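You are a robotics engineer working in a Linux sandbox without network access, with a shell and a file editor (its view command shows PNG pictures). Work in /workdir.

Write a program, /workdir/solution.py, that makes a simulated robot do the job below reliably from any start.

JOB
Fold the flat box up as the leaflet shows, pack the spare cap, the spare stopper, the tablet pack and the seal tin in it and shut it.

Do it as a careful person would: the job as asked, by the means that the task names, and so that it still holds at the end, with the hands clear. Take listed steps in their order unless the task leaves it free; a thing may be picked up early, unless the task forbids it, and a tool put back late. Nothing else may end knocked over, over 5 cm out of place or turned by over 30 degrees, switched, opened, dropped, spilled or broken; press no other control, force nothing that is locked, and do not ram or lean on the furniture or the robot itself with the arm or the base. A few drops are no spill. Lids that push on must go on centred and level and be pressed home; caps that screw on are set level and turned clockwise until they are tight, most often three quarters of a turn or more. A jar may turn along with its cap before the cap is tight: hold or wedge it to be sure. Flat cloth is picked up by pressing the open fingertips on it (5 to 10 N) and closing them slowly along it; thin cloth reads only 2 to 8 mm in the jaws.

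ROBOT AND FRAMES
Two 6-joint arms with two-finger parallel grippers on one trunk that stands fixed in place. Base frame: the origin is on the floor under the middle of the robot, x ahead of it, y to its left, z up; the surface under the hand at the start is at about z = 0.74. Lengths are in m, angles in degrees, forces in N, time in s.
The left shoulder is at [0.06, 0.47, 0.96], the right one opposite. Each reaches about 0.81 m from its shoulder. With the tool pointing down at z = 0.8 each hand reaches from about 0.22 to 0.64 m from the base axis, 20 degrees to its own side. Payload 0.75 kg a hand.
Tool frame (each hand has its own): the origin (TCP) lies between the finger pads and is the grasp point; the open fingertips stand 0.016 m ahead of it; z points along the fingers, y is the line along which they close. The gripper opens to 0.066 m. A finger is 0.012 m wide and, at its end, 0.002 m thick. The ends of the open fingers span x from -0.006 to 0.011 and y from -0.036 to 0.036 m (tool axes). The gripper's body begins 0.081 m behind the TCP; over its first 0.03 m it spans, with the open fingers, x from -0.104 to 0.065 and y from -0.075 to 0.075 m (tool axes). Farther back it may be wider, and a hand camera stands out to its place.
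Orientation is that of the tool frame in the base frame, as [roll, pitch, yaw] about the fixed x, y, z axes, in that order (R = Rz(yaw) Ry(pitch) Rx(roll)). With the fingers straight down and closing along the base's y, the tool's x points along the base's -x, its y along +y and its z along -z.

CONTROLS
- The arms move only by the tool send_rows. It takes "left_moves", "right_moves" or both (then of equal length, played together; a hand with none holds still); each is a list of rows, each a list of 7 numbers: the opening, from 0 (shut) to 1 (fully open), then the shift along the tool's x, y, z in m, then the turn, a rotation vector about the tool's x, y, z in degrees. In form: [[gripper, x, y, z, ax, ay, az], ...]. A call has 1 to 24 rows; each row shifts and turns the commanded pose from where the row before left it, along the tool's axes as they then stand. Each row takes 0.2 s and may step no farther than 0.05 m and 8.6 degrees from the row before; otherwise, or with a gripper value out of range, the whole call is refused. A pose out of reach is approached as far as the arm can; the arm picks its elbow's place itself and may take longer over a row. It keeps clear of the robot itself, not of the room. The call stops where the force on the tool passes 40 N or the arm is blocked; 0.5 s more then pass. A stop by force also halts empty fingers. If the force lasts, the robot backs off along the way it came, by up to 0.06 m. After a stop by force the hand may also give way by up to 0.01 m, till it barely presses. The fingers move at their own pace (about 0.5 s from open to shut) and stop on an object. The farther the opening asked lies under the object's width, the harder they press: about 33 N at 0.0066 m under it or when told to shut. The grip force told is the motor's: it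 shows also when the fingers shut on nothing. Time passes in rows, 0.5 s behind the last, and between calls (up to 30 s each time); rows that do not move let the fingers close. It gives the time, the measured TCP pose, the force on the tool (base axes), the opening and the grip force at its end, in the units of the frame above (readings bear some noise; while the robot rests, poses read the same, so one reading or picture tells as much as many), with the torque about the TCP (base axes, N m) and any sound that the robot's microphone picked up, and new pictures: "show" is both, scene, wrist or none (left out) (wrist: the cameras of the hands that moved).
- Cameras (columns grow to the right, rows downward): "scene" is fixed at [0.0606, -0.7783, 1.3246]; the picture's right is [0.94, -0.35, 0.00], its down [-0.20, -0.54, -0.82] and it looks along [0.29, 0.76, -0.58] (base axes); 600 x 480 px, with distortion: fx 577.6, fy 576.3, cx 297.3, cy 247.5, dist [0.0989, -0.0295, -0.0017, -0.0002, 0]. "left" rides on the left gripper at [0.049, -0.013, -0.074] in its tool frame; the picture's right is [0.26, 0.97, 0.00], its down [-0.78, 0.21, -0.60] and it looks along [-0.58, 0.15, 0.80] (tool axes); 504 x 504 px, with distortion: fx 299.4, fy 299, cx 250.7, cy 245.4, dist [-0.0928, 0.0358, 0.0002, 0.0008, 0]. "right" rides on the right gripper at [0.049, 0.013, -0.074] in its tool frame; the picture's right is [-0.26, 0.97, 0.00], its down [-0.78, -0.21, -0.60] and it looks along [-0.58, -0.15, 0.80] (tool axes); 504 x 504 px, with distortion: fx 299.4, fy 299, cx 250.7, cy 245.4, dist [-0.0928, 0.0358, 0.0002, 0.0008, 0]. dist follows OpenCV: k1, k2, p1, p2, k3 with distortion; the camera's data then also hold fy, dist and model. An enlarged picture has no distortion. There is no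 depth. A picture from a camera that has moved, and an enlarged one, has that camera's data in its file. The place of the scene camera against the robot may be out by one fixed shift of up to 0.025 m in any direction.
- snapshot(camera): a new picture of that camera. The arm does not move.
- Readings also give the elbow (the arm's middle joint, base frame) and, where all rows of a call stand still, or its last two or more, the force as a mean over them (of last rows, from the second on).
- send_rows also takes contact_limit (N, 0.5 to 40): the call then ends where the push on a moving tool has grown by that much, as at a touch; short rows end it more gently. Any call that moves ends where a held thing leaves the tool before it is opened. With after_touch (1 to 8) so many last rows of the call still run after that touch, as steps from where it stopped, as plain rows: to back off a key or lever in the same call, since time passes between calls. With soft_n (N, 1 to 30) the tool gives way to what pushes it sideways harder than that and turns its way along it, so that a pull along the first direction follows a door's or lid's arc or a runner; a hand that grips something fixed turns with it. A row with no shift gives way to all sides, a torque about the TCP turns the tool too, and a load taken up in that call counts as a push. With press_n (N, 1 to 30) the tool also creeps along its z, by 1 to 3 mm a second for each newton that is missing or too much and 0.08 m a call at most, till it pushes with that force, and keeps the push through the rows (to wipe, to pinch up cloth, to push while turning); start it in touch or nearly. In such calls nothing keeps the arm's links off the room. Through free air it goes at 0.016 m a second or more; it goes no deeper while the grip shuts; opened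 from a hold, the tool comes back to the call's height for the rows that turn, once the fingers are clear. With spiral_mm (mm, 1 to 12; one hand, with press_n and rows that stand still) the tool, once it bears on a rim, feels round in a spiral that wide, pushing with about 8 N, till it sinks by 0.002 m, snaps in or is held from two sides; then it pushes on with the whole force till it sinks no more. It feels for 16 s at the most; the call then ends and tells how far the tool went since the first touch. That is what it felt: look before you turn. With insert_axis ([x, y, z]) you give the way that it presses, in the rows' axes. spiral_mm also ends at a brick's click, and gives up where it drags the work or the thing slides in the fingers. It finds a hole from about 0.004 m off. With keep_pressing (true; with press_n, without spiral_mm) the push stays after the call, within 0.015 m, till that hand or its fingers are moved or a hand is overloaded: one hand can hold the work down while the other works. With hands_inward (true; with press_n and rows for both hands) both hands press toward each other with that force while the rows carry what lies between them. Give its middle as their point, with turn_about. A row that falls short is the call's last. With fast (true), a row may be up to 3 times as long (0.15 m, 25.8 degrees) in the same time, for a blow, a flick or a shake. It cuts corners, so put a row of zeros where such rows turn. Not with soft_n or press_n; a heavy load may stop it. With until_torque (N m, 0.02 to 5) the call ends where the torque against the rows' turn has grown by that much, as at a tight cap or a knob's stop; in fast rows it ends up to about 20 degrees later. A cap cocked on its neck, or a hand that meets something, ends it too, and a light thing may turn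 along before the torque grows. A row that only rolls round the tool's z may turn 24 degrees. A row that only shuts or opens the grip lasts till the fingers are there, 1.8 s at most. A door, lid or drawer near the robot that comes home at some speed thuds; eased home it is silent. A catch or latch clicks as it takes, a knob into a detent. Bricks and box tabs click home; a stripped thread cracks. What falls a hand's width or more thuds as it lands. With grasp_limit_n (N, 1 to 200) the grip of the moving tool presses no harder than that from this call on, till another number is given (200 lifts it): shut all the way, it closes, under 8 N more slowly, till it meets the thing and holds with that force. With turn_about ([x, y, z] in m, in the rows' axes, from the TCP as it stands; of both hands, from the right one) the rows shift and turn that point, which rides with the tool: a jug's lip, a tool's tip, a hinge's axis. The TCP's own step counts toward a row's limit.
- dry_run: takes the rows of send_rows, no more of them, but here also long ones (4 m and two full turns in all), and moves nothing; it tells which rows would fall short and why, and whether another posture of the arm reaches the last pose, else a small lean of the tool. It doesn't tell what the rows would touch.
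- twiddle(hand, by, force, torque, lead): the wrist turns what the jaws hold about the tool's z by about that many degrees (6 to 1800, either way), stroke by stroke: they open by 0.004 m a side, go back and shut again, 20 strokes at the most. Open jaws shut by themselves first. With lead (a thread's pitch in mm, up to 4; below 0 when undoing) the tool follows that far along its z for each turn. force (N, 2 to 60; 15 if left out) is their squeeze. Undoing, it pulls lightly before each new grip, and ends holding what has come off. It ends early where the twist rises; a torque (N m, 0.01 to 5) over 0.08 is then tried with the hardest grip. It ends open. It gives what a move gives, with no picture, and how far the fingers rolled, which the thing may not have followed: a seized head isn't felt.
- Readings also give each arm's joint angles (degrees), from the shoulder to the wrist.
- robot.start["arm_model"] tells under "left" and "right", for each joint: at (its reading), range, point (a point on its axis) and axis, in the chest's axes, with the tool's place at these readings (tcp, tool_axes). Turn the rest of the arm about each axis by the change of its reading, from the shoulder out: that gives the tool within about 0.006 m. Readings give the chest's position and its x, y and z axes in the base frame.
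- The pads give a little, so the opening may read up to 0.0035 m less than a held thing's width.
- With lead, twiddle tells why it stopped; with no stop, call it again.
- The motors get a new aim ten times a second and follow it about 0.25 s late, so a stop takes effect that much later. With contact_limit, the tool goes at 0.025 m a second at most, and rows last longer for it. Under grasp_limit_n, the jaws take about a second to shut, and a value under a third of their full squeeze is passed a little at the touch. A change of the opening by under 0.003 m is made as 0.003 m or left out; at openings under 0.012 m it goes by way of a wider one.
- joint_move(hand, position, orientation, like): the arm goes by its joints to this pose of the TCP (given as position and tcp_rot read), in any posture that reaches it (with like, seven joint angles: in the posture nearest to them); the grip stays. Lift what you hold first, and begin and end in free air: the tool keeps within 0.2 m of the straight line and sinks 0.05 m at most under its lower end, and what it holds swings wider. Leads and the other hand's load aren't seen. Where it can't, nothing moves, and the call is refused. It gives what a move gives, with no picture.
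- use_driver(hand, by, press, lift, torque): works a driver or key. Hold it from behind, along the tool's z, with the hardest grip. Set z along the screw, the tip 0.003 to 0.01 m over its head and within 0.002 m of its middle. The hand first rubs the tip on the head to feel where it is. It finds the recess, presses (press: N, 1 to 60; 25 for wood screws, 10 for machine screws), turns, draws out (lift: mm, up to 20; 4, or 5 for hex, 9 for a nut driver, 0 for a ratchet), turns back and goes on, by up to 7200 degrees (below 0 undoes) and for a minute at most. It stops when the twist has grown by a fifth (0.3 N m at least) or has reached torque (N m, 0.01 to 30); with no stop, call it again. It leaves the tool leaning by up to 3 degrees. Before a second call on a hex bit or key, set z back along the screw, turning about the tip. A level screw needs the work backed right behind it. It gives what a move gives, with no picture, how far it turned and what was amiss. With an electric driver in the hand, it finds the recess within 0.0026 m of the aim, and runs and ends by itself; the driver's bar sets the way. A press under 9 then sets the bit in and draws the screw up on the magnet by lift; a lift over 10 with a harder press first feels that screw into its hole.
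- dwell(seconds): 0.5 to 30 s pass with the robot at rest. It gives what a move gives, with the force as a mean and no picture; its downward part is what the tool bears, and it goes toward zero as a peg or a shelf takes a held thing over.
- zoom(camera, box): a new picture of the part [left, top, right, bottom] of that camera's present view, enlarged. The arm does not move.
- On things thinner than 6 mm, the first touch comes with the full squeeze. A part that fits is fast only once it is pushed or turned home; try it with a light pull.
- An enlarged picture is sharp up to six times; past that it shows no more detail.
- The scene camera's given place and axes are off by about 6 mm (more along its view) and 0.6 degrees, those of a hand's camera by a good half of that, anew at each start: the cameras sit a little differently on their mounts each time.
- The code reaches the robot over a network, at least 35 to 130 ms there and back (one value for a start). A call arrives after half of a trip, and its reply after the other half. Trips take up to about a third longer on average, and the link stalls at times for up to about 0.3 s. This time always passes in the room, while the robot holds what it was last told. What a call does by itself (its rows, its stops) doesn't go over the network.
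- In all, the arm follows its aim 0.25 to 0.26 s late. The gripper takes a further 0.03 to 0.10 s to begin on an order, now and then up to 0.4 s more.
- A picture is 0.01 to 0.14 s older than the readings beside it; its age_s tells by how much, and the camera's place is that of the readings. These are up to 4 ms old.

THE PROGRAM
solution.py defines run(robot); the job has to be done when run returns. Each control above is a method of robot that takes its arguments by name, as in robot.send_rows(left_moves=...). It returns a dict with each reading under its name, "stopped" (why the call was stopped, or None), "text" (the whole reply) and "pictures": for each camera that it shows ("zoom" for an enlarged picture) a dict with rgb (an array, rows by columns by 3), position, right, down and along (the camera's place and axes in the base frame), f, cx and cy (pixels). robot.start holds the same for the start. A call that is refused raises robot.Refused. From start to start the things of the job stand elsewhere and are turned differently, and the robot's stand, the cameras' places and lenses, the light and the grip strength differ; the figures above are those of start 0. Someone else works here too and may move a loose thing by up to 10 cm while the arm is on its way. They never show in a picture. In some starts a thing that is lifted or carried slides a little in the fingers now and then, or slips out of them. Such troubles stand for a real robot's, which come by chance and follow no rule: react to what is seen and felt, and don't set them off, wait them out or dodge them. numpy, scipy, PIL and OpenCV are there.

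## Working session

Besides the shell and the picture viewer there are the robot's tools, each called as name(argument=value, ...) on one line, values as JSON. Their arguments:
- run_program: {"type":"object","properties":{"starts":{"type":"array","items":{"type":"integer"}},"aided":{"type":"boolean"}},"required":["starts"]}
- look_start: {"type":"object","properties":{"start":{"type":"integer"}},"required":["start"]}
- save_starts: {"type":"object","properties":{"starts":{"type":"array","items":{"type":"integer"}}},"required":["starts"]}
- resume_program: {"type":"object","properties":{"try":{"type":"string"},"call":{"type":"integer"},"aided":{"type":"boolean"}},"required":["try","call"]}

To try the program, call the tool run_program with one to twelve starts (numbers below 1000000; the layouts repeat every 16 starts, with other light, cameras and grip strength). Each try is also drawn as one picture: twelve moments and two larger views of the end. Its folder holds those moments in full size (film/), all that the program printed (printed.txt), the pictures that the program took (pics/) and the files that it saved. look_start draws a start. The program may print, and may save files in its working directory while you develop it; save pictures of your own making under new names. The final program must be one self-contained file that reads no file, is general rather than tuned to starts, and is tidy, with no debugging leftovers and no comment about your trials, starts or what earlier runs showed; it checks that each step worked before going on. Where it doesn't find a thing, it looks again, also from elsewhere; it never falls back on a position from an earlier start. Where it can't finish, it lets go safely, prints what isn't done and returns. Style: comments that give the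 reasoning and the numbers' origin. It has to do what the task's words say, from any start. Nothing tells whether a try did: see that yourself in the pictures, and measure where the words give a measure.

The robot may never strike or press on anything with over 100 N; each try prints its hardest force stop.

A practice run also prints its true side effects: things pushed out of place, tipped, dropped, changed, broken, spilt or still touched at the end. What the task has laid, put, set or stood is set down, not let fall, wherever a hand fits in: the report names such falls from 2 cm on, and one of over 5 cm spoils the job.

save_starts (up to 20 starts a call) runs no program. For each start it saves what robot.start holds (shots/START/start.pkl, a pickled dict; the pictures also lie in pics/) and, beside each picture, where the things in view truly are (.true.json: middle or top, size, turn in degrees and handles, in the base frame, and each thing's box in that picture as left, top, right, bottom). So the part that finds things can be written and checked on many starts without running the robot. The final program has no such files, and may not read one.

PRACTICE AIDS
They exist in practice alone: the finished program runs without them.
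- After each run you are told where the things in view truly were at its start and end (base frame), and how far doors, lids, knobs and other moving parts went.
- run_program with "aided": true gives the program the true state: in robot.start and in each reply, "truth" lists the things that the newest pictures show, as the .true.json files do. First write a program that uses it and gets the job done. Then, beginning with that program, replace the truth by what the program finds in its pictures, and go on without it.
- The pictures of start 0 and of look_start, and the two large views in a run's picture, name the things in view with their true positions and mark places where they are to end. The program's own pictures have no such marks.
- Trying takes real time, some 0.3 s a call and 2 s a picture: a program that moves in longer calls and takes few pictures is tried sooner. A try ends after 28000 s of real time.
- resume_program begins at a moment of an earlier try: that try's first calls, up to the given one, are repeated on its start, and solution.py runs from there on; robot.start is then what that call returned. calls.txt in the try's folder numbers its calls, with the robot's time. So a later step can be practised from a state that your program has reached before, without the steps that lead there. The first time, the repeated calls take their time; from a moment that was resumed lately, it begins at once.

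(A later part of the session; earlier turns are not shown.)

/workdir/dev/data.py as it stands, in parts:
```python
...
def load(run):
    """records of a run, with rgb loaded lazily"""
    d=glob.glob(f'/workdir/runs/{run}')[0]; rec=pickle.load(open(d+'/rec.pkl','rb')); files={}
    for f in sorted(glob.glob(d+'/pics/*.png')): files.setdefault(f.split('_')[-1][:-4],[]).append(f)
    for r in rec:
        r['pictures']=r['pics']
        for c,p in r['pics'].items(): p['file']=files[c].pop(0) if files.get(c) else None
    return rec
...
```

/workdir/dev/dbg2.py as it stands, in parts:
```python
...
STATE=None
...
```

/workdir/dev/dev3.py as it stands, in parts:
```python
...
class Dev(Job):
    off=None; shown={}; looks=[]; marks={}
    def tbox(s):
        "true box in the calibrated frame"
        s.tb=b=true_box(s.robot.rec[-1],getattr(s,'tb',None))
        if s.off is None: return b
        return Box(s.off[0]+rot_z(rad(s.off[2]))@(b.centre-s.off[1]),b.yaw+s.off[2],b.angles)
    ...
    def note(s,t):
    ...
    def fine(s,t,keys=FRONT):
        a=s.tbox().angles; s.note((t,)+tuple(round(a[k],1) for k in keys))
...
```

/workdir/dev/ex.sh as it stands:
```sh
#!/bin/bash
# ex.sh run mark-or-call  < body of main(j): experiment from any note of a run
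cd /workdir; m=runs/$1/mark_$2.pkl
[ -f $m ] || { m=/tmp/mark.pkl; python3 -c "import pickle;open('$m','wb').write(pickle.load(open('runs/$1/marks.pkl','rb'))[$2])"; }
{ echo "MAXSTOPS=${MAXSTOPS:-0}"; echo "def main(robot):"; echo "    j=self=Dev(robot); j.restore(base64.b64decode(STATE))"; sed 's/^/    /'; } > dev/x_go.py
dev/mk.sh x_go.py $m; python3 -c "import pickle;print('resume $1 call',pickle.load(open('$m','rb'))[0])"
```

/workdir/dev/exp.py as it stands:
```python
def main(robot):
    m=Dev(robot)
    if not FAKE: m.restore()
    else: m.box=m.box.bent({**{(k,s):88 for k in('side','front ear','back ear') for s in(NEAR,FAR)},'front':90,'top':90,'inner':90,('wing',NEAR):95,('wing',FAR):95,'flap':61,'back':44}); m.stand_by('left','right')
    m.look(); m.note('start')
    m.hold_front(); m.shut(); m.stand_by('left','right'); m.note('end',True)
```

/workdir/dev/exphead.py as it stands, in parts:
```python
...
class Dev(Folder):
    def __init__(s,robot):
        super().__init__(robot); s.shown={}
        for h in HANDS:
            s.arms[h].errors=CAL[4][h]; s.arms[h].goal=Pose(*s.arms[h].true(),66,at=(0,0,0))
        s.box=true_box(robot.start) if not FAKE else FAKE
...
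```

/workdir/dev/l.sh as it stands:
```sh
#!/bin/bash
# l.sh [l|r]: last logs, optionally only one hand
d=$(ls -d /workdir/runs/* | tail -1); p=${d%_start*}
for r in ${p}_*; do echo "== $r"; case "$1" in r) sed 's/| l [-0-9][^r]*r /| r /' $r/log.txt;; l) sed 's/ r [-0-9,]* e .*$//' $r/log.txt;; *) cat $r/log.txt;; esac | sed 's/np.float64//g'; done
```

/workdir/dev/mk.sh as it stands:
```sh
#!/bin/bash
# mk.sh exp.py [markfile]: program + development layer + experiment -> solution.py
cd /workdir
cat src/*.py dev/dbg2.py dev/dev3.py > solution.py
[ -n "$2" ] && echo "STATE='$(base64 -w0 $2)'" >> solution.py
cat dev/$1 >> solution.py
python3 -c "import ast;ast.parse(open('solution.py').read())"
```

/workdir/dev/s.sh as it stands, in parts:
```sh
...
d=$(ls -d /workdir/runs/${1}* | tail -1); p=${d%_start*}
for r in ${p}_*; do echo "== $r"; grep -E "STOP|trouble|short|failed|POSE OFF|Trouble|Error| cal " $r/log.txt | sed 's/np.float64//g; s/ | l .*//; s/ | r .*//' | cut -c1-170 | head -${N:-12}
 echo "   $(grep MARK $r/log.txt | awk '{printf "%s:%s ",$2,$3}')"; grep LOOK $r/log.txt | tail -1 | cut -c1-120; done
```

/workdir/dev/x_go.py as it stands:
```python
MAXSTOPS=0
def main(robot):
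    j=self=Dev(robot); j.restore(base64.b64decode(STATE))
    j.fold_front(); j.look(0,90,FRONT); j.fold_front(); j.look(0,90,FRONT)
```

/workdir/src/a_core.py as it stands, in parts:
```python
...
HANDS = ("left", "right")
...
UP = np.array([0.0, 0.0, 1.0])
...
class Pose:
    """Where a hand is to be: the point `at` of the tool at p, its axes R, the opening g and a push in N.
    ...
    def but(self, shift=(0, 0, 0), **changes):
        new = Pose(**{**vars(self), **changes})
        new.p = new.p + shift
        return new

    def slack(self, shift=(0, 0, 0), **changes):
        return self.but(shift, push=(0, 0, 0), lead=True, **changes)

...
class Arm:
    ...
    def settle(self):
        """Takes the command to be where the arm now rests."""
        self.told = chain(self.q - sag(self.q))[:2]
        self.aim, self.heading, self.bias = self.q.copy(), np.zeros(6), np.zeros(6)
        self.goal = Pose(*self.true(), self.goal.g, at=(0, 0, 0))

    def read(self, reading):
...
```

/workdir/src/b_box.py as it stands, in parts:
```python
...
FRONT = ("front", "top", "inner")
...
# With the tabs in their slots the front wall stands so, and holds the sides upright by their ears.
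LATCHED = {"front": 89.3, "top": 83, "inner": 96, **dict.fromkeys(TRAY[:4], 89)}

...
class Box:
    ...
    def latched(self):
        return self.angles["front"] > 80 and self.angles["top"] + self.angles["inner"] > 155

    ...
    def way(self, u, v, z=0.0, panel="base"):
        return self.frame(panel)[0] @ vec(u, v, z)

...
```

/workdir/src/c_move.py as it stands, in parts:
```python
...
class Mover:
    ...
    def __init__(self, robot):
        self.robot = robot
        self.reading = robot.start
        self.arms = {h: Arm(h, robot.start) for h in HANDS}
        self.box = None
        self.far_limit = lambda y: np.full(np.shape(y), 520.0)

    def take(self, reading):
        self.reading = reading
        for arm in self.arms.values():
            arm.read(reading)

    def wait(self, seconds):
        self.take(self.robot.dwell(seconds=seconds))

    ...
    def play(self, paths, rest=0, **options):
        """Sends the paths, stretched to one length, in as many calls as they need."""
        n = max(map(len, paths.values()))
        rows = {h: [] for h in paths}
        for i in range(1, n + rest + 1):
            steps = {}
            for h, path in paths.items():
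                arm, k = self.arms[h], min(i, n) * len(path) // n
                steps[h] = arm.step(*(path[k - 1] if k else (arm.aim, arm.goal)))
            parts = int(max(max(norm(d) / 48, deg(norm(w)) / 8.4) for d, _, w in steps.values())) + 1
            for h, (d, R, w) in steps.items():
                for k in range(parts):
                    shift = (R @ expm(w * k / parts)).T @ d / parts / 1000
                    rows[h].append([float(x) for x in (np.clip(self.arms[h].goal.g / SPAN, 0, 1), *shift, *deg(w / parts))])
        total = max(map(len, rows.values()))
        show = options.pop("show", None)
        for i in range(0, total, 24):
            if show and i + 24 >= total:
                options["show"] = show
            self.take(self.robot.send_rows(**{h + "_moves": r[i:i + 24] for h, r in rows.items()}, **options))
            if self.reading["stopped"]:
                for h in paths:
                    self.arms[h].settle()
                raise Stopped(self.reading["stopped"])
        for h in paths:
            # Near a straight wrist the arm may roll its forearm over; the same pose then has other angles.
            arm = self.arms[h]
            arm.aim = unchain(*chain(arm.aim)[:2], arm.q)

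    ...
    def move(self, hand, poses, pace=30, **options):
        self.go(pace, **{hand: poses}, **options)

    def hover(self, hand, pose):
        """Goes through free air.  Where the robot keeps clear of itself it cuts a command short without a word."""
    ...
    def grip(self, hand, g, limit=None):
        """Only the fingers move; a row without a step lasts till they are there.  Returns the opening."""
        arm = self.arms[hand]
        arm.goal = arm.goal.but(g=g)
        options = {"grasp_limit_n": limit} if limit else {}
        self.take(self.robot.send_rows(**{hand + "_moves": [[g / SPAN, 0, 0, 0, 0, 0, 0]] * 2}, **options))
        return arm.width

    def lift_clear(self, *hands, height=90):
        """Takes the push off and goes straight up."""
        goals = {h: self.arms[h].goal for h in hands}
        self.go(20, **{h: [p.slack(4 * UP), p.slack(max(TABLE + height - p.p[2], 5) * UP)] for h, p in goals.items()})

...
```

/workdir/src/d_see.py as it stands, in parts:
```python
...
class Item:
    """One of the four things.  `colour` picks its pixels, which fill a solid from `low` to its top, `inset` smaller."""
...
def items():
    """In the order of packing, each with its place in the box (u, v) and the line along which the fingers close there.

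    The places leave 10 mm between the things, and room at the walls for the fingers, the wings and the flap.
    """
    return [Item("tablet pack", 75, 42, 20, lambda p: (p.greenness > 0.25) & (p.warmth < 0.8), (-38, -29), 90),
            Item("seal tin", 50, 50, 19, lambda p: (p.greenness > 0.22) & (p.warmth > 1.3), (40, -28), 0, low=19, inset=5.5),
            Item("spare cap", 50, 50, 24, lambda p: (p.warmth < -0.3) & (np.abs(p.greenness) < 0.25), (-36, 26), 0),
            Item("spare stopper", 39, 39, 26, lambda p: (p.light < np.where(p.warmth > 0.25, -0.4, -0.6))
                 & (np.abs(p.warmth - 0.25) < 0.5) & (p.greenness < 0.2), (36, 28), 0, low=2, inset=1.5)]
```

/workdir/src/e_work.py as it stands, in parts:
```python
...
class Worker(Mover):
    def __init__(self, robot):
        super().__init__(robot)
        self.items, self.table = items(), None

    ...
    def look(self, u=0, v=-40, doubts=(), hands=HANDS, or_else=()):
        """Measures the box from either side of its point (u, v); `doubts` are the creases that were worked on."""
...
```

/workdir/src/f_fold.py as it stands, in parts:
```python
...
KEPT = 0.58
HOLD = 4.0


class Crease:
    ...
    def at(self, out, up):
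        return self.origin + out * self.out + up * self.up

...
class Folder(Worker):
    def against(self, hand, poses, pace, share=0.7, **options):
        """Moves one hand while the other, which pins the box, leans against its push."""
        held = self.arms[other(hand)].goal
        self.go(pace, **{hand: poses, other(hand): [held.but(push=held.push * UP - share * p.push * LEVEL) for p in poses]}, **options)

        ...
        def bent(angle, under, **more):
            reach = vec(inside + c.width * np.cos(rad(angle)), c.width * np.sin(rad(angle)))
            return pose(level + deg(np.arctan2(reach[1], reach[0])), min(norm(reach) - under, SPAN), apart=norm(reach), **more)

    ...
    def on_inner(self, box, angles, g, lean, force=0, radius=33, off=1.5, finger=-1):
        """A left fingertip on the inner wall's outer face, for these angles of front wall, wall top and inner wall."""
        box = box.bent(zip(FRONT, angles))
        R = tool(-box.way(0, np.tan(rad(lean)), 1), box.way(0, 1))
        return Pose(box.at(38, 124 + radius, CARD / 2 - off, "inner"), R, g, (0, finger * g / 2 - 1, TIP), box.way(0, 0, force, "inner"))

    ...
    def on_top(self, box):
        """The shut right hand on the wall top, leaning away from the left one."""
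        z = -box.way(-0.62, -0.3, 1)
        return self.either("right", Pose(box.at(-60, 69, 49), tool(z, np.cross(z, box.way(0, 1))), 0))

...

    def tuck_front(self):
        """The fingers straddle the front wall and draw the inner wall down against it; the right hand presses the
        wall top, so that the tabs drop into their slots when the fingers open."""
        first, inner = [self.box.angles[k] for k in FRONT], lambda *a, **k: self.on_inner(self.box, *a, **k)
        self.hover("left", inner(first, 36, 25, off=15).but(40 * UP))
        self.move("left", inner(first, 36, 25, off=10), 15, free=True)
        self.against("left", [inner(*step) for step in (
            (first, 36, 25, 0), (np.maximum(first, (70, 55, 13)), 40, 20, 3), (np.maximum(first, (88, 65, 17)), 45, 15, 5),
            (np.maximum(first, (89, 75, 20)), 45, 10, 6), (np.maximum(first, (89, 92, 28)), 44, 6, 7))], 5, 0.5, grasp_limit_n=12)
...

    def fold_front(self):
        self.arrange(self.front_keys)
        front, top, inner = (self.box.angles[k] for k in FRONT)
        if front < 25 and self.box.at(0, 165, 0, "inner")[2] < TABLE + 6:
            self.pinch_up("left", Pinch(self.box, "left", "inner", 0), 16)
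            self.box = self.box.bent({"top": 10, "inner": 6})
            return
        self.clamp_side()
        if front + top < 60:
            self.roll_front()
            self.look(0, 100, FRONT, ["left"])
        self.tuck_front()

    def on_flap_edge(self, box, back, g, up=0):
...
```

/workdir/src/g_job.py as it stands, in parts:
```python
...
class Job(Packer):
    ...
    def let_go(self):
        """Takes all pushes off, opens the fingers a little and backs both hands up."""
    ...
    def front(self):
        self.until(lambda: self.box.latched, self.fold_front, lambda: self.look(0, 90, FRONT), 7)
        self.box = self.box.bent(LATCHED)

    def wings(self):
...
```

```bash
cd /workdir; python3 - <<'E'
import re
p='src/d_see.py'; s=open(p).read()
old=s[s.index('            Item("spare stopper"'):]
s=s.replace(old,'''            Item("spare stopper", 39, 39, 26, lambda p: (p.light < -0.4) & (np.abs(p.warmth - 0.45) < 0.27) & (p.greenness < 0.2),
                 (36, 28), 0, low=23, inset=2.5)]
''')
open(p,'w').write(s)
E
sed 's/np.float64//g' runs/062_start0/log.txt | cut -c1-200 | tail -32; sed 's/np.float64//g' runs/059_start0/log.txt | cut -c1-200 | grep -A12 hooked | head -14
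```

```text
346 ('squeezed', (-2.9), 2, array([ 2.1, -0.6]), 12.5) | sideN=71 frontEN=85 backEN=84 sideF=71 frontEF=84 backEF=87 | d 0,1 1 | l -0,112,2 e -0,2,-1 F -0,0,22 w59
349 ('peak', 11.7) | top=9 inner=33 | d 2,-5 -0 | l 3,106,1 e 3,-0,-2 F -9,16,29 w46
354 LOOK [390.4  18.8] -5.8 front=1 top=7(0) inner=3(12)
359 clamped | top=0 inner=12 sideN=92 | d -4,0 -0 | r -96,-15,5 e -9,-3,0 F -6,-10,23 w3
362 under |  | d -4,0 -0 | l 38,157,2 e 0,-1,1 F -5,1,4 w36 r -96,-15,5 e -9,-3,0 F -5,-8,24 w2
365 rolled | front=91 top=55 inner=43 frontEN=90 sideF=85 frontEF=108 | d -3,0 -0 | l 38,34,45 e -0,-1,-0 F -5,4,8 w35 r -95,-14,5 e -8,-2,0 F -4,-4,24 w2
369 LOOK [386.9  19.2] -5.7 front=49 top=38(28) inner=9(22) sideN=70(92) frontEN=84(90)
372 hooked | top=66 inner=66 frontEF=94 | d 1,1 -0 | l 41,45,27 e 3,6,-2 F -9,4,6 w45 r -91,-14,5 e -7,-2,0 F -2,-2,23 w2
373 (89, 92, 45) | front=87 top=79 inner=68 sideF=88 frontEF=89 | d 1,2 1 | l 41,51,21 e 3,7,-1 F -9,4,6 w37 r -91,-14,5 e -7,-2,0 F -0,1,22 w2
374 (90, 92, 60) | inner=75 | d 1,2 1 | l 41,54,17 e 3,4,1 F 1,-4,6 w31 r -91,-14,5 e -7,-2,0 F -2,3,22 w2
375 pinched | front=89 top=73 inner=98 | d 1,3 2 | l 41,72,16 e 3,2,-1 F 3,-2,0 w13 r -91,-14,5 e -7,-2,0 F -4,-5,20 w2
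381 pressed | top=70 inner=110 sideN=88 | d -1,-0 1 | l 39,71,16 e 1,0,-1 F 1,-0,-0 w8 r -61,69,49 e -1,0,0 F 1,4,24 w0
381 ('pressed', 90.4, 70.0, 110.1) |  | d -1,-0 1 | l 39,71,16 e 1,0,-1 F 1,-0,-0 w8 r -61,69,49 e -1,0,0 F 1,4,24 w0
   SOUND 382 heard click, click
382 ('opened', 90.6, 83.2, 95.8) | front=91 top=83 inner=96 | d -1,-0 1 | l 38,71,17 e 0,0,-0 F 12,-9,-4 w30 r -61,69,48 e -1,-0,-1 F 1,3,24 w0
383 (29, 90.7, 86.8, 92.2) | top=87 inner=92 | d -1,-0 1 | l 38,71,17 e 0,0,0 F 11,-9,-4 w30 r -61,68,48 e -1,-1,-1 F 1,-4,26 w0
384 (33, 90.7, 89.5, 89.5) | top=90 inner=90 | d -1,-1 1 | l 38,71,17 e 0,0,0 F 11,-8,-4 w30 r -61,68,47 e -1,-1,-2 F 1,-2,29 w0
385 (15, 90.6, 89.9, 89.1) |  | d -1,-1 1 | l 39,71,18 e 1,0,1 F 10,-8,-4 w30 r -61,68,47 e -1,-1,-2 F -1,-3,12 w0
386 (8, 89.3, 89.9, 89.1) |  | d -1,-1 1 | l 39,71,18 e 1,0,1 F 8,-7,-3 w30 r -61,69,48 e -1,-0,-1 F 1,4,7 w0
387 (24, 90.6, 90.7, 88.3) | sideF=89 | d -1,-1 1 | l 38,71,18 e 0,0,1 F 8,-6,-4 w30 r -61,68,47 e -1,-1,-2 F 1,2,24 w0
388 (4, 89.3, 90.7, 88.3) |  | d -1,-1 1 | l 38,71,19 e 0,0,2 F 8,-6,-3 w30 r -61,69,47 e -1,0,-2 F 2,10,4 w0
389 (24, 90.6, 90.9, 88.1) |  | d -1,-1 1 | l 39,70,19 e 1,-0,2 F 5,-4,-2 w30 r -61,68,47 e -1,-1,-2 F 3,10,23 w0
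394 LOOK [378.4  14.4] -4.2 front=79(89) top=95(91) inner=101(88) sideN=70(89) frontEN=84(90) sideF=77(89) frontEF=84(90) POSE OFF [-5.9  0.2] -0.3
370 hooked | inner=64 frontEF=94 | d 1,1 0 | l 40,44,27 e 2,5,-3 F -8,4,6 w45 r -91,-12,5 e -7,-2,0 F -1,3,22 w2
371 (89, 92, 45) | front=87 top=79 inner=66 sideF=88 frontEF=89 | d 1,1 0 | l 40,51,21 e 2,7,-0 F -10,5,6 w39 r -91,-12,5 e -7,-2,0 F 1,5,22 w2
372 (90, 92, 60) | inner=73 | d 1,2 1 | l 40,53,18 e 2,2,2 F 2,-4,6 w30 r -91,-12,5 e -7,-2,0 F -0,5,23 w2
373 pinched | front=89 top=75 inner=95 | d 1,3 1 | l 39,72,15 e 1,2,-2 F 10,-6,2 w14 r -91,-12,5 e -7,-2,0 F -3,-3,20 w2
379 pressed | front=90 top=70 inner=110 sideN=88 | d -1,0 1 | l 37,72,15 e -1,1,-2 F 4,-2,1 w8 r -60,67,49 e -0,-2,-0 F 1,-3,22 w0
380 opened |  | d -1,0 1 | l 38,71,16 e -0,1,-1 F -0,0,-4 w30 r -60,67,49 e -0,-2,-0 F -0,-3,23 w0
385 LOOK [391.2  13.3] -6.3 front=51 top=41 inner=85(65) sideN=71(76)
390 clamped | front=52 top=42 inner=65 sideN=92 sideF=78 frontEF=84 | d -6,-2 0 | r -97,-16,5 e -10,-4,1 F -6,-9,25 w2
393 hooked | front=64 top=45 inner=78 sideF=92 frontEF=108 | d -3,-3 -1 | l 44,51,43 e 6,-13,31 F -18,3,28 w45 r -94,-16,5 e -7,-4,0 F 0,5,20 w2
394 (89, 92, 45) |  | d -3,-3 -1 | l 43,51,42 e 5,7,21 F -18,13,26 w38 r -94,-16,5 e -7,-4,0 F -3,-3,20 w2
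395 (90, 92, 60) |  | d -3,-3 -1 | l 44,53,42 e 6,2,26 F -10,5,36 w36 r -94,-16,5 e -7,-4,0 F -3,-1,18 w2
396 pinched | front=70 top=32 inner=90 | d -2,-4 -1 | l 45,67,42 e 7,-3,25 F -12,11,24 w34 r -94,-16,5 e -7,-4,0 F -5,-7,22 w2
402 pressed | front=73 sideN=88 | d 1,-4 -2 | l 48,66,42 e 10,-4,25 F 0,1,23 w31 r -60,68,48 e -0,-1,-1 F 0,-7,22 w0
403 opened | top=42 inner=79 | d 1,-4 -2 | l 48,66,42 e 10,-4,25 F 1,-0,14 w32 r -61,68,47 e -1,-1,-2 F -0,-4,22 w0
```

```bash
cd /workdir; dev/ex.sh 062_start0 374 <<'E'
pinch = Pose(self.box.at(38, 67, 17), self.arms["left"].goal.R, 20, push=-4 * UP, lead=False)
self.against("left", [pinch.but(g=22), pinch], 50, grasp_limit_n=30)
j.fine("pinched")
held = self.arms["right"].goal.slack(g=44)
self.move("right", held, 10)
self.move("right", held.but(self.box.way(10, 0, 60)), 15)
self.box = self.box.bent(zip(FRONT, (89, 85, 95)))
j.fine("released")
press = self.on_top(self.box)
self.hover("right", press.but(self.box.way(-60, -60, 60)))
self.move("right", press.but(20 * UP), 20, free=True)
self.move("right", [press, press.but(push=-24 * UP, lead=False)], 6)
j.fine("pressed")
for g in (16,12,8,4,0):
    self.move("left", pinch.but(self.box.way(0,(20-max(g,8))/3.5),g=g), 50, rest=2)
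    j.fine(g)
self.move("right", press.but(push=-30 * UP, lead=False), 6, rest=2)
j.fine(30)
self.move("left", pinch.slack(g=30), 50, rest=2)
j.fine("opened")
E
```

```text
resume 062_start0 call 374
```

resume_program(try="062_start0", call=374, aided=true)

```text
start 0: the program ran to its end; ended at 981 s after 0 calls; force stops 0; side effects: sp box is still touched; sp box inner is still touched; sp box right side is still touched; picture: runs/063_start0/film.png
truly, at the start (base frame, m): flat box middle [0.297, 0.01, 0.741], turned 176.0 degrees; spare cap middle [0.323, 0.334, 0.752], turned 43.0 degrees; flat box inside top [0.297, 0.009, 0.743], turned 176.0 degrees; spare stopper middle [0.47, 0.203, 0.753], turned -141.0 degrees; tablet pack middle [0.313, -0.411, 0.75], turned -31.0 degrees; seal tin middle [0.435, -0.381, 0.749], turned 35.0 degrees; flat box lid middle [0.285, -0.176, 0.741], turned to 0.0 degrees (shut 90.0, open 0.0); flat box back wall middle [0.291, -0.085, 0.741], turned to -0.0 degrees (shut 90.0, open 0.0); flat box left lid wing middle [0.388, -0.185, 0.741], turned to 0.0 degrees (shut 90.0, open 0.0); flat box front wall middle [0.304, 0.106, 0.741], turned to -0.0 degrees (shut 90.0, open 0.0); flat box left back ear middle [0.404, -0.092, 0.741], turned to 0.0 degrees (shut 90.0, open 0.0); flat box wall top middle [0.305, 0.131, 0.741], turned to -0.0 degrees (shut 90.0, open 0.0); flat box inner wall middle [0.307, 0.155, 0.741], turned to 0.0 degrees (shut 90.0, open 0.0); flat box left front ear middle [0.416, 0.1, 0.741], turned to -0.0 degrees (shut 90.0, open 0.0); flat box lid flap middle [0.279, -0.262, 0.741], turned to 0.0 degrees (shut 90.0, open 0.0); flat box left side middle [0.41, 0.003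, 0.741], turned to 0.0 degrees (shut 90.0, open 0.0)
truly, at the end (base frame, m): flat box middle [0.39, 0.019, 0.741], turned 175.0 degrees; flat box inside top [0.39, 0.018, 0.743], turned 175.0 degrees; tablet pack middle [0.313, -0.411, 0.75], turned -31.0 degrees; seal tin middle [0.436, -0.434, 0.749], turned 20.0 degrees; flat box right side middle [0.299, 0.027, 0.763], turned to 91.9 degrees (shut 90.0, open 0.0); flat box left front ear middle [0.461, 0.084, 0.764], turned to 89.2 degrees (shut 90.0, open 0.0); flat box inner wall middle [0.395, 0.078, 0.767], turned to 75.2 degrees (shut 90.0, open 0.0); flat box wall top middle [0.396, 0.091, 0.785], turned to 78.7 degrees (shut 90.0, open 0.0); flat box front wall middle [0.396, 0.094, 0.763], turned to 87.6 degrees (shut 90.0, open 0.0); flat box right back ear middle [0.317, -0.048, 0.762], turned to 84.2 degrees (shut 90.0, open 0.0); flat box left side middle [0.482, 0.011, 0.763], turned to 87.9 degrees (shut 90.0, open 0.0); flat box right front ear middle [0.333, 0.095, 0.762], turned to 89.5 degrees (shut 90.0, open 0.0); flat box back wall middle [0.381, -0.076, 0.742], turned to 0.0 degrees (shut 90.0, open 0.0); flat box left back ear middle [0.451, -0.058, 0.764], turned to 87.1 degrees (shut 90.0, open 0.0); flat box right lid wing middle [0.271, -0.16, 0.742], turned to 0.1 degrees (shut 90.0, open 0.0); flat box lid middle [0.374, -0.166, 0.742], turned to -0.0 degrees (shut 90.0, open 0.0)
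truly, parts that move: flat box lid turns from 90 (shut) to 0 (open) degrees: 0 at the start, 0 to 0 on the way, -0 at the end; flat box back wall turns from 90 (shut) to 0 (open) degrees: -0 at the start, -0 to -0 on the way, 0 at the end; flat box left lid wing turns from 90 (shut) to 0 (open) degrees: 0 at the start, 0 to 0 on the way, 0 at the end; flat box front wall turns from 90 (shut) to 0 (open) degrees: -0 at the start, -0.1 to 90.8 on the way, 87.6 at the end; flat box left back ear turns from 90 (shut) to 0 (open) degrees: 0 at the start, 0 to 87.1 on the way, 87.1 at the end; flat box wall top turns from 90 (shut) to 0 (open) degrees: -0 at the start, -0 to 78.8 on the way, 78.7 at the end; flat box inner wall turns from 90 (shut) to 0 (open) degrees: 0 at the start, 0 to 75.2 on the way, 75.2 at the end; flat box left front ear turns from 90 (shut) to 0 (open) degrees: -0 at the start, -0 to 108.3 on the way, 89.2 at the end
```

```bash
cd /workdir; dev/l.sh | cut -c1-200
```

```text
== /workdir/runs/063_start0
solution.py", line 1772, in run
    try: main(robot)
  File "solution.py", line 1842, in main
    j=self=Dev(robot); j.restore(base64.b64decode(STATE))
  File "solution.py", line 905, in __init__
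    super().__init__(robot)
  File "solution.py", line 424, in __init__
    self.arms = {h: Arm(h, robot.start) for h in HANDS}
  File "solution.py", line 167, in __init__
    shot = start["pictures"][name]
KeyError: 'left'
```

```bash
cd /workdir; python3 - <<'E'
p='dev/dev3.py'; s=open(p).read()
s=s.replace('''    def tbox(s):''','''    def __init__(s,robot):
        if STATE: robot.start={**robot.start,'pictures':{h:dict(position=[0,0,0],right=[1,0,0],down=[0,1,0],along=[0,0,1]) for h in HANDS}}
        super().__init__(robot)
    def tbox(s):''',1)
open(p,'w').write(s)
E
dev/mk.sh x_go.py /tmp/mark.pkl
```

```text
(no output)
```

resume_program(try="062_start0", call=374, aided=true)

```text
start 0: the program ran to its end; ended at 984 s after 2 calls; force stops 0; side effects: sp box is still touched; sp box front is still touched; sp box inner is still touched; picture: runs/064_start0/film.png
truly, at the start (base frame, m): flat box middle [0.297, 0.01, 0.741], turned 176.0 degrees; spare cap middle [0.323, 0.334, 0.752], turned 43.0 degrees; flat box inside top [0.297, 0.009, 0.743], turned 176.0 degrees; spare stopper middle [0.47, 0.203, 0.753], turned -141.0 degrees; tablet pack middle [0.313, -0.411, 0.75], turned -31.0 degrees; seal tin middle [0.435, -0.381, 0.749], turned 35.0 degrees; flat box lid middle [0.285, -0.176, 0.741], turned to 0.0 degrees (shut 90.0, open 0.0); flat box back wall middle [0.291, -0.085, 0.741], turned to -0.0 degrees (shut 90.0, open 0.0); flat box left lid wing middle [0.388, -0.185, 0.741], turned to 0.0 degrees (shut 90.0, open 0.0); flat box front wall middle [0.304, 0.106, 0.741], turned to -0.0 degrees (shut 90.0, open 0.0); flat box left back ear middle [0.404, -0.092, 0.741], turned to 0.0 degrees (shut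 90.0, open 0.0); flat box wall top middle [0.305, 0.131, 0.741], turned to -0.0 degrees (shut 90.0, open 0.0); flat box inner wall middle [0.307, 0.155, 0.741], turned to 0.0 degrees (shut 90.0, open 0.0); flat box left front ear middle [0.416, 0.1, 0.741], turned to -0.0 degrees (shut 90.0, open 0.0); flat box lid flap middle [0.279, -0.262, 0.741], turned to 0.0 degrees (shut 90.0, open 0.0); flat box left side middle [0.41, 0.003, 0.741], turned to 0.0 degrees (shut 90.0, open 0.0)
truly, at the end (base frame, m): flat box middle [0.395, 0.024, 0.741], turned 176.0 degrees; spare cap middle [0.321, 0.432, 0.752], turned 57.0 degrees; flat box inside top [0.395, 0.022, 0.743], turned 176.0 degrees; spare stopper middle [0.469, 0.433, 0.753], turned -111.0 degrees; tablet pack middle [0.313, -0.411, 0.75], turned -31.0 degrees; seal tin middle [0.436, -0.434, 0.749], turned 20.0 degrees; flat box right side middle [0.303, 0.031, 0.763], turned to 88.0 degrees (shut 90.0, open 0.0); flat box inner wall middle [0.4, 0.085, 0.766], turned to 83.5 degrees (shut 90.0, open 0.0); flat box wall top middle [0.4, 0.096, 0.785], turned to 77.3 degrees (shut 90.0, open 0.0); flat box front wall middle [0.401, 0.099, 0.763], turned to 88.2 degrees (shut 90.0, open 0.0); flat box right back ear middle [0.321, -0.044, 0.764], turned to 84.2 degrees (shut 90.0, open 0.0); flat box left side middle [0.487, 0.017, 0.763], turned to 88.0 degrees (shut 90.0, open 0.0); flat box back wall middle [0.388, -0.071, 0.742], turned to 0.0 degrees (shut 90.0, open 0.0); flat box left back ear middle [0.457, -0.053, 0.764], turned to 87.0 degrees (shut 90.0, open 0.0); flat box right lid wing middle [0.277, -0.156, 0.742], turned to 0.1 degrees (shut 90.0, open 0.0); flat box lid middle [0.381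, -0.162, 0.742], turned to -0.0 degrees (shut 90.0, open 0.0)
truly, parts that move: flat box lid turns from 90 (shut) to 0 (open) degrees: 0 at the start, 0 to 0 on the way, -0 at the end; flat box back wall turns from 90 (shut) to 0 (open) degrees: -0 at the start, -0 to -0 on the way, 0 at the end; flat box left lid wing turns from 90 (shut) to 0 (open) degrees: 0 at the start, 0 to 0.1 on the way, 0.1 at the end; flat box front wall turns from 90 (shut) to 0 (open) degrees: -0 at the start, -0 to 88.2 on the way, 88.2 at the end; flat box left back ear turns from 90 (shut) to 0 (open) degrees: 0 at the start, 0 to 87.1 on the way, 87 at the end; flat box wall top turns from 90 (shut) to 0 (open) degrees: -0 at the start, -0 to 78.7 on the way, 77.3 at the end; flat box inner wall turns from 90 (shut) to 0 (open) degrees: 0 at the start, 0 to 83.5 on the way, 83.5 at the end; flat box left front ear turns from 90 (shut) to 0 (open) degrees: -0 at the start, -0 to -0 on the way, -0 at the end
```

```bash
cd /workdir; dev/l.sh | cut -c1-200
```

```text
== /workdir/runs/064_start0
375 ('pinched', 88.0, 77.2, 82.1) | front=88 top=77 inner=82 sideN=92 frontEN=90 backEN=84 sideF=88 frontEF=89 backEF=87 | d 1,3 2 | l 40,70,17 e 2,3,0 F -5,4,1 w20 r -90,-14,5 e -7,-2,0 F -5,-7,20 w2
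   STOP 376 stopped in row 4 (left hand): the held thing left the tool; the commanded pose is now the measured one
```

```bash
cd /workdir; grep -H STOP runs/*/log.txt | sed 's/runs\///; s/log.txt//' | cut -c1-170 | tail -40; python3 - <<'E'
import pickle
r=pickle.load(open('/workdir/runs/064_start0/rec.pkl','rb'))
for x in r: print(x['call'],{k:v for k,v in x.items() if 'force' in k or 'position' in k or 'width' in k},x.get('stopped'))
E
```

```text
015_start4/:   STOP 83 stopped in row 11 (right hand): the force on the tool passed its limit at 45 N (the readings are from after the stop); the commanded pose is now th
015_start4/:   STOP 84 stopped in row 11 (right hand): the force on the tool passed its limit at 45 N (the readings are from after the stop); the commanded pose is now th
015_start4/:   STOP 85 stopped in row 11 (right hand): the force on the tool passed its limit at 48 N (the readings are from after the stop); the commanded pose is now th
015_start4/:   STOP 86 stopped in row 10 (right hand): the force on the tool passed its limit at 48 N (the readings are from after the stop); the commanded pose is now th
015_start4/:   STOP 88 stopped in row 8 (right hand): the force on the tool passed its limit at 50 N (the readings are from after the stop); the commanded pose is now the
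015_start4/:   STOP 89 stopped in row 7 (right hand): the force on the tool passed its limit at 47 N (the readings are from after the stop); the commanded pose is now the
015_start4/:   STOP 90 stopped in row 7 (right hand): the force on the tool passed its limit at 47 N (the readings are from after the stop); the commanded pose is now the
015_start4/:   STOP 91 stopped in row 7 (right hand): the force on the tool passed its limit at 49 N (the readings are from after the stop); the commanded pose is now the
015_start4/:   STOP 92 stopped in row 7 (right hand): the force on the tool passed its limit at 45 N (the readings are from after the stop); the commanded pose is now the
015_start4/:   STOP 93 stopped in row 7 (right hand): the force on the tool passed its limit at 47 N (the readings are from after the stop); the commanded pose is now the
015_start4/:   STOP 95 stopped in row 8 (right hand): the force on the tool passed its limit at 43 N (the readings are from after the stop); the commanded pose is now the
015_start4/:   STOP 96 stopped in row 8 (right hand): the force on the tool passed its limit at 44 N (the readings are from after the stop); the commanded pose is now the
015_start4/:   STOP 97 stopped in row 9 (right hand): the force on the tool passed its limit at 44 N (the readings are from after the stop); the commanded pose is now the
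015_start4/:   STOP 98 stopped in row 11 (right hand): the force on the tool passed its limit at 45 N (the readings are from after the stop); the commanded pose is now th
015_start4/:   STOP 99 stopped in row 12 (right hand): the force on the tool passed its limit at 46 N (the readings are from after the stop); the commanded pose is now th
015_start4/:   STOP 100 stopped in row 11 (right hand): the force on the tool passed its limit at 44 N (the readings are from after the stop); the commanded pose is now t
015_start4/:   STOP 101 stopped in row 11 (right hand): the force on the tool passed its limit at 44 N (the readings are from after the stop); the commanded pose is now t
015_start4/:   STOP 102 stopped in row 9 (right hand): the force on the tool passed its limit at 49 N (the readings are from after the stop); the commanded pose is now th
015_start4/:   STOP 103 stopped in row 8 (right hand): the force on the tool passed its limit at 41 N (the readings are from after the stop); the commanded pose is now th
015_start4/:   STOP 105 stopped in row 7 (right hand): the force on the tool passed its limit at 47 N (the readings are from after the stop); the commanded pose is now th
015_start4/:   STOP 106 stopped in row 7 (right hand): the force on the tool passed its limit at 47 N (the readings are from after the stop); the commanded pose is now th
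015_start4/:   STOP 107 stopped in row 7 (right hand): the force on the tool passed its limit at 45 N (the readings are from after the stop); the commanded pose is now th
015_start4/:   STOP 108 stopped in row 7 (right hand): the force on the tool passed its limit at 43 N (the readings are from after the stop); the commanded pose is now th
015_start4/:   STOP 109 stopped in row 7 (right hand): the force on the tool passed its limit at 41 N (the readings are from after the stop); the commanded pose is now th
015_start4/:   STOP 110 stopped in row 7 (right hand): the force on the tool passed its limit at 43 N (the readings are from after the stop); the commanded pose is now th
015_start4/:   STOP 111 stopped in row 7 (right hand): the force on the tool passed its limit at 43 N (the readings are from after the stop); the commanded pose is now th
018_start4/:   STOP 55 stopped in row 3 (left hand): the force on the tool passed its limit at 40 N (the readings are from after the 
021_start4/:   STOP 19 stopped in row 1 (left hand): the arm was blocked (hand on something outside); the commanded pose is now the m
024_start4/:   STOP 132 stopped in row 3 (left hand): the force on the tool passed its limit at 40 N (the readings are from after the 
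028_start4/:   STOP 149 stopped in row 5 (left hand): the force on the tool passed its limit at 40 N (the readings are from after the 
032_start4/:   STOP 163 stopped in row 1 (right hand): the force on the tool passed its limit at 45 N (the readings are from after the
037_start4/:   STOP 166 stopped in row 1 (right hand): the force on the tool passed its limit at 47 N (the readings are from after the
051_start4/:   STOP 152 stopped in row 10 (left hand): the force on the tool passed its limit at 46 N (the readings are from after the
052_start4/:   STOP 338 stopped in row 3 (left hand): the force on the tool passed its limit at 48 N (the readings are from after the 
052_start4/:   STOP 349 stopped in row 2 (left hand): the force on the tool passed its limit at 53 N (the readings are from after the 
056_start4/:   STOP 558 stopped in row 6 (left hand): the force on the tool passed its limit at 45 N (the readings are from after the 
059_start0/:   STOP 420 stopped in row 3 (right hand): the force on the tool passed its limit at 47 N (the readings are from after the
059_start0/:   STOP 450 stopped in row 3 (right hand): the force on the tool passed its limit at 50 N (the readings are from after the
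059_start0/:   STOP 505 stopped in row 5 (left hand): the held thing left the tool; the commanded pose is now the measured one
064_start0/:   STOP 376 stopped in row 4 (left hand): the held thing left the tool; the commanded pose is now the measured one
start {'left_position': [0.4375, 0.0845, 0.7778], 'left_contact_force': [0.4, -3.9, 5.5], 'left_width': 0.0306, 'left_finger_force': 1.0, 'right_position': [0.3004, 0.0042, 0.7603], 'right_contact_force': [-1.0, 2.6, 21.0], 'right_width': 0.0022, 'right_finger_force': 13.5, 'chest position': [-0.0004, -0.0003, 0.9601]} None
send_rows {'left_position': [0.4371, 0.0842, 0.7779], 'left_contact_force': [-4.3, 4.6, 1.0], 'left_width': 0.0205, 'left_finger_force': 5.8, 'right_position': [0.3004, 0.0042, 0.7603], 'right_contact_force': [-5.6, -6.0, 20.5], 'right_width': 0.0018, 'right_finger_force': 32.8, 'chest position': [-0.0004, -0.0003, 0.9601]} None
send_rows {'left_position': [0.4415, 0.0886, 0.778], 'left_contact_force': [5.7, -5.8, 2.9], 'left_width': 0.0198, 'left_finger_force': 3.4, 'right_position': [0.2915, 0.0094, 0.7616], 'right_contact_force': [-2.1, -4.5, 3.9], 'right_width': 0.0349, 'right_finger_force': 0.0, 'chest position': [-0.0002, -0.0003, 0.9601]} stopped in row 4 (left hand): the held thing left the tool; the commanded pose is now the measured one
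```

```bash
cd /workdir; MAXSTOPS=3 dev/ex.sh 062_start0 374 <<'E'
pinch = Pose(self.box.at(38, 69, 17), self.arms["left"].goal.R, 0, push=-4 * UP, lead=False)
self.against("left", [pinch.but(g=22), pinch], 50, grasp_limit_n=10)
j.fine("pinched")
held = self.arms["right"].goal.slack(g=44)
self.move("right", held, 10)
self.move("right", held.but(self.box.way(10, 0, 60)), 15)
self.box = self.box.bent(zip(FRONT, (89, 85, 95)))
j.fine("released")
press = self.on_top(self.box)
self.hover("right", press.but(self.box.way(-60, -60, 60)))
self.move("right", press.but(20 * UP), 20, free=True)
self.move("right", [press, press.but(push=-24 * UP, lead=False)], 6)
j.fine("pressed")
for f in (16,22,33):
    self.grip("left",0,f)
    j.fine(f)
self.move("right", press.but(push=-30 * UP, lead=False), 6, rest=2)
j.fine(30)
self.move("left", pinch.slack(g=30), 50, rest=2)
j.fine("opened")
self.move("right", press.but(push=-20 * UP, lead=False), 6, rest=2)
self.move("left", pinch.slack(60*UP,g=30), 20)
self.move("left", pinch.slack(self.box.way(0,60,60),g=30), 20)
try: self.move("left", [pinch.slack(self.box.way(0,60,-15),g=30),pinch.but(self.box.way(0,60,-15),g=30,push=-48*UP)], 10)
except Stopped: pass
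j.fine("stopped")
self.wait(1)
j.fine("stopped")
E
```

```text
resume 062_start0 call 374
```

resume_program(try="062_start0", call=374, aided=true)

```text
start 0: the program ran to its end; ended at 1016 s after 17 calls; force stops 1, the hardest at 44 N; side effects: sp box roll is still touched; picture: runs/065_start0/film.png
truly, at the start (base frame, m): flat box middle [0.297, 0.01, 0.741], turned 176.0 degrees; spare cap middle [0.323, 0.334, 0.752], turned 43.0 degrees; flat box inside top [0.297, 0.009, 0.743], turned 176.0 degrees; spare stopper middle [0.47, 0.203, 0.753], turned -141.0 degrees; tablet pack middle [0.313, -0.411, 0.75], turned -31.0 degrees; seal tin middle [0.435, -0.381, 0.749], turned 35.0 degrees; flat box lid middle [0.285, -0.176, 0.741], turned to 0.0 degrees (shut 90.0, open 0.0); flat box back wall middle [0.291, -0.085, 0.741], turned to -0.0 degrees (shut 90.0, open 0.0); flat box left lid wing middle [0.388, -0.185, 0.741], turned to 0.0 degrees (shut 90.0, open 0.0); flat box front wall middle [0.304, 0.106, 0.741], turned to -0.0 degrees (shut 90.0, open 0.0); flat box left back ear middle [0.404, -0.092, 0.741], turned to 0.0 degrees (shut 90.0, open 0.0); flat box wall top middle [0.305, 0.131, 0.741], turned to -0.0 degrees (shut 90.0, open 0.0); flat box inner wall middle [0.307, 0.155, 0.741], turned to 0.0 degrees (shut 90.0, open 0.0); flat box left front ear middle [0.416, 0.1, 0.741], turned to -0.0 degrees (shut 90.0, open 0.0); flat box lid flap middle [0.279, -0.262, 0.741], turned to 0.0 degrees (shut 90.0, open 0.0); flat box left side middle [0.41, 0.003, 0.741], turned to 0.0 degrees (shut 90.0, open 0.0)
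truly, at the end (base frame, m): flat box middle [0.388, 0.015, 0.742], turned 175.0 degrees; flat box inside top [0.388, 0.014, 0.743], turned 175.0 degrees; spare stopper middle [0.469, 0.433, 0.753], turned -111.0 degrees; tablet pack middle [0.313, -0.411, 0.75], turned -31.0 degrees; seal tin middle [0.436, -0.434, 0.749], turned 20.0 degrees; flat box right front ear middle [0.329, 0.091, 0.763], turned to 89.5 degrees (shut 90.0, open 0.0); flat box wall top middle [0.394, 0.086, 0.785], turned to 85.7 degrees (shut 90.0, open 0.0); flat box front wall middle [0.394, 0.089, 0.763], turned to 89.3 degrees (shut 90.0, open 0.0); flat box inner wall middle [0.393, 0.082, 0.764], turned to 93.3 degrees (shut 90.0, open 0.0); flat box right side middle [0.296, 0.023, 0.763], turned to 89.0 degrees (shut 90.0, open 0.0); flat box left side middle [0.479, 0.008, 0.763], turned to 89.0 degrees (shut 90.0, open 0.0); flat box right back ear middle [0.314, -0.052, 0.763], turned to 84.2 degrees (shut 90.0, open 0.0); flat box back wall middle [0.38, -0.08, 0.742], turned to -0.0 degrees (shut 90.0, open 0.0); flat box left back ear middle [0.449, -0.062, 0.763], turned to 87.0 degrees (shut 90.0, open 0.0); flat box right lid wing middle [0.269, -0.165, 0.742], turned to 0.1 degrees (shut 90.0, open 0.0); flat box lid middle [0.372, -0.17, 0.742], turned to 0.0 degrees (shut 90.0, open 0.0)
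truly, parts that move: flat box lid turns from 90 (shut) to 0 (open) degrees: 0 at the start, 0 to 0.1 on the way, 0 at the end; flat box back wall turns from 90 (shut) to 0 (open) degrees: -0 at the start, -0 to -0 on the way, -0 at the end; flat box left lid wing turns from 90 (shut) to 0 (open) degrees: 0 at the start, 0 to 0.1 on the way, 0.1 at the end; flat box front wall turns from 90 (shut) to 0 (open) degrees: -0 at the start, -0 to 90.7 on the way, 89.3 at the end; flat box left back ear turns from 90 (shut) to 0 (open) degrees: 0 at the start, 0 to 87.1 on the way, 87 at the end; flat box wall top turns from 90 (shut) to 0 (open) degrees: -0 at the start, -0 to 85.7 on the way, 85.7 at the end; flat box inner wall turns from 90 (shut) to 0 (open) degrees: 0 at the start, 0 to 110.3 on the way, 93.3 at the end; flat box left front ear turns from 90 (shut) to 0 (open) degrees: -0 at the start, -0 to -0 on the way, -0 at the end
```

```bash
cd /workdir; dev/l.sh | cut -c1-200
```

```text
== /workdir/runs/065_start0
375 ('pinched', 88.1, 77.1, 85.6) | front=88 top=77 inner=86 sideN=92 frontEN=90 backEN=84 sideF=88 frontEF=89 backEF=87 | d 1,3 2 | l 40,71,17 e 2,2,-0 F 7,-5,4 w19 r -90,-14,5 e -7,-2,0 F -4,-5,19 w
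377 ('released', 88.8, 74.5, 95.6) | top=74 inner=96 sideN=88 | d 0,0 1 | l 40,69,17 e 2,0,-0 F -2,1,-1 w14 r -75,-11,63 e -2,1,-1 F 0,-0,-6 w44
381 ('pressed', 90.6, 77.3, 103.1) | front=91 top=77 inner=103 | d -1,-1 1 | l 38,69,17 e 0,0,-0 F -3,2,1 w9 r -61,69,49 e -1,0,0 F 1,-0,22 w0
382 (16, 90.6, 78.9, 101.6) | top=79 inner=102 | d -0,-2 1 | l 39,69,16 e 1,0,-1 F 4,-3,1 w9 r -61,69,49 e -1,-0,-0 F 2,-1,20 w0
383 (22, 90.6, 79.0, 101.4) |  | d -0,-2 1 | l 39,69,16 e 1,0,-1 F 4,-3,-1 w9 r -61,69,49 e -1,-0,-0 F 1,-1,21 w0
384 (33, 90.6, 79.1, 101.4) |  | d -0,-2 1 | l 39,69,16 e 1,0,-1 F 4,-3,-0 w9 r -61,69,49 e -1,-0,-0 F 1,0,22 w0
   SOUND 385 heard click, click
385 (30, 90.6, 79.3, 101.2) |  | d -0,-2 1 | l 39,69,16 e 1,0,-1 F 4,-2,-0 w9 r -61,69,49 e -1,-0,-0 F 3,14,27 w0
386 ('opened', 90.7, 83.6, 95.4) | top=84 inner=95 | d -0,-2 1 | l 39,69,17 e 1,-0,-0 F 5,-4,-4 w31 r -61,68,48 e -1,-1,-1 F 2,6,26 w0
   STOP 390 stopped in row 20 (left hand): the force on the tool passed its limit at 44 N (the readings are from after the
390 ('stopped', 89.6, 85.7, 93.3) | top=86 inner=93 | d -0,-2 1 | l 38,129,16 e 0,0,0 F -7,5,2 w30 r -61,69,49 e -1,0,-0 F -1,-4,3 w0
391 ('stopped', 89.3, 85.7, 93.3) |  | d -0,-2 1 | l 38,129,16 e 0,-0,0 F -6,4,1 w31 r -61,69,49 e -1,0,-0 F -0,-4,1 w0
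```

```bash
cd /workdir; python3 - <<'E'
def sub(p,a,b,n=1):
    s=open(p).read(); assert s.count(a)>=1,(p,a); open(p,'w').write(s.replace(a,b,n))
sub('src/c_move.py','''        self.box = None
''','''        self.box, self.clicks = None, 0
''')
sub('src/c_move.py','''        self.reading = reading
        for arm''','''        self.reading = reading
        self.clicks += str(reading.get("heard")).count("click")
        for arm''')
sub('src/c_move.py','''                for h in paths:
                    self.arms[h].settle()
                raise Stopped''','''                for arm in self.arms.values():
                    arm.settle()
                raise Stopped''')
sub('src/b_box.py','LATCHED = {"front": 89.3, "top": 83, "inner": 96,','LATCHED = {"front": 89.3, "top": 86, "inner": 93,')
sub('src/b_box.py','''        return self.angles["front"] > 80 and self.angles["top"] + self.angles["inner"] > 155''',
'''        """A front wall that is not locked springs back to about 52, 42 and 65 degrees."""
        return self.angles["front"] > 70 and self.angles["top"] + self.angles["inner"] > 150''')
s=open('src/f_fold.py').read()
a=s.index('    def tuck_front(self):'); b=s.index('    def fold_front(self):')
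s=s[:a]+'''    def draw_down(self):
        """The fingers straddle the front wall and draw the inner wall down against it."""
        first, inner = [self.box.angles[k] for k in FRONT], lambda *a, **k: self.on_inner(self.box, *a, **k)
        if first[1] + first[2] < 80:
            start = inner(first, 36, 25, off=12)
            way = [inner(np.maximum(first, angles), *more) for angles, *more in (
                (first, 36, 25, 0), ((70, 55, 13), 40, 20, 3), ((88, 65, 17), 45, 15, 5), ((89, 75, 20), 45, 10, 6), ((89, 92, 28), 44, 6, 7))]
        else:
            # A wall that has been down before stands bent like a hook; the outer finger has to set it upright.
            start = inner(HOOKED, 52, 42, off=10)
            way = [inner((front, *HOOKED[1:]), g, lean).but(push=self.box.way(0, -force))
                   for front, g, lean, force in ((52, 42, 42, 0), (70, 39, 26, 3), (89, 39, 8, 4))]
        self.hover("left", start.but(45 * UP))
        self.move("left", start, 15, free=True)
        self.against("left", way, 5, 0.5, grasp_limit_n=12)
        self.note("hooked")
        for angles, g in (((89, 92, 45), 37), ((90, 92, 60), 30)):
            self.against("left", [inner(angles, g, 0).but(push=self.box.way(0, 4, -8), lead=False)], 4, 0.6)
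            self.note(angles)

    def lock_front(self):
        """The left hand pinches the two walls together, so lightly that the inner one can slide, and the right hand
        presses on the wall top till both tabs click.  A tab that stands on the rim of its slot is eased and pinched again."""
        pinch = Pose(self.box.at(38, 69, 17), self.arms["left"].goal.R, 0, push=-4 * UP, lead=False)
        self.against("left", [pinch.but(g=22), pinch], 50, grasp_limit_n=10)
        self.note("pinched")
        held = self.arms["right"].goal.slack(g=44)
        self.move("right", held, 10)
        self.move("right", held.but(self.box.way(10, 0, 60)), 15)
        self.box, self.clicks = self.box.bent(zip(FRONT, (89, 80, 95))), 0
        press = lambda force: self.on_top(self.box).but(push=-force * UP, lead=force == 0)
        self.hover("right", press(0).but(self.box.way(-60, -60, 60)))
        self.move("right", press(0).but(20 * UP), 20, free=True)
        self.move("right", press(0), 6)
        for force, squeeze in ((28, 0), (30, 14), (32, 20), (33, 14)):
            if squeeze:
                self.move("right", press(8), 6, rest=2)
                self.move("right", press(20), 6)
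                self.grip("left", 0, squeeze)
            self.move("right", press(force), 6, rest=3)
            self.note(("pressed", self.clicks))
            self.grip("left", 18)
            self.wait(1)
            self.note(("opened", self.clicks))
            if self.clicks > 1:
                break
        self.move("left", pinch.slack(g=30), 50)
        self.move("right", press(0).but(30 * UP), 10)
        self.lift_clear(*HANDS)
        self.box = self.box.bent(zip(FRONT, HOOKED))

'''+s[b:]
s=s.replace('''        self.tuck_front()
''','''        self.draw_down()
        self.lock_front()
''').replace('''HOLD = 4.0
''','''HOLD = 4.0
HOOKED = (52, 42, 65)           # where front wall, wall top and inner wall spring back to from their locked place
''')
open('src/f_fold.py','w').write(s)
sub('src/g_job.py','''lambda: self.look(0, 90, FRONT), 7)
        self.box = self.box.bent(LATCHED)
''','''lambda: self.look(0, 90, FRONT, or_else=[LATCHED]), 7)
        self.box = self.box.bent(LATCHED)
        self.look()
''')
E
dev/ex.sh 062_start0 374 <<'E'
self.against("left", [Pose(self.box.at(38, 69, 17), self.arms["left"].goal.R, 0, push=-4 * UP, lead=False)], 50, grasp_limit_n=10)
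self.wait(4)
self.let_go()
self.box=self.box.bent(zip(FRONT,(70,60,60)))
self.look(0, 90, FRONT, or_else=[LATCHED])
self.front()
E
```

```text
resume 062_start0 call 374
```

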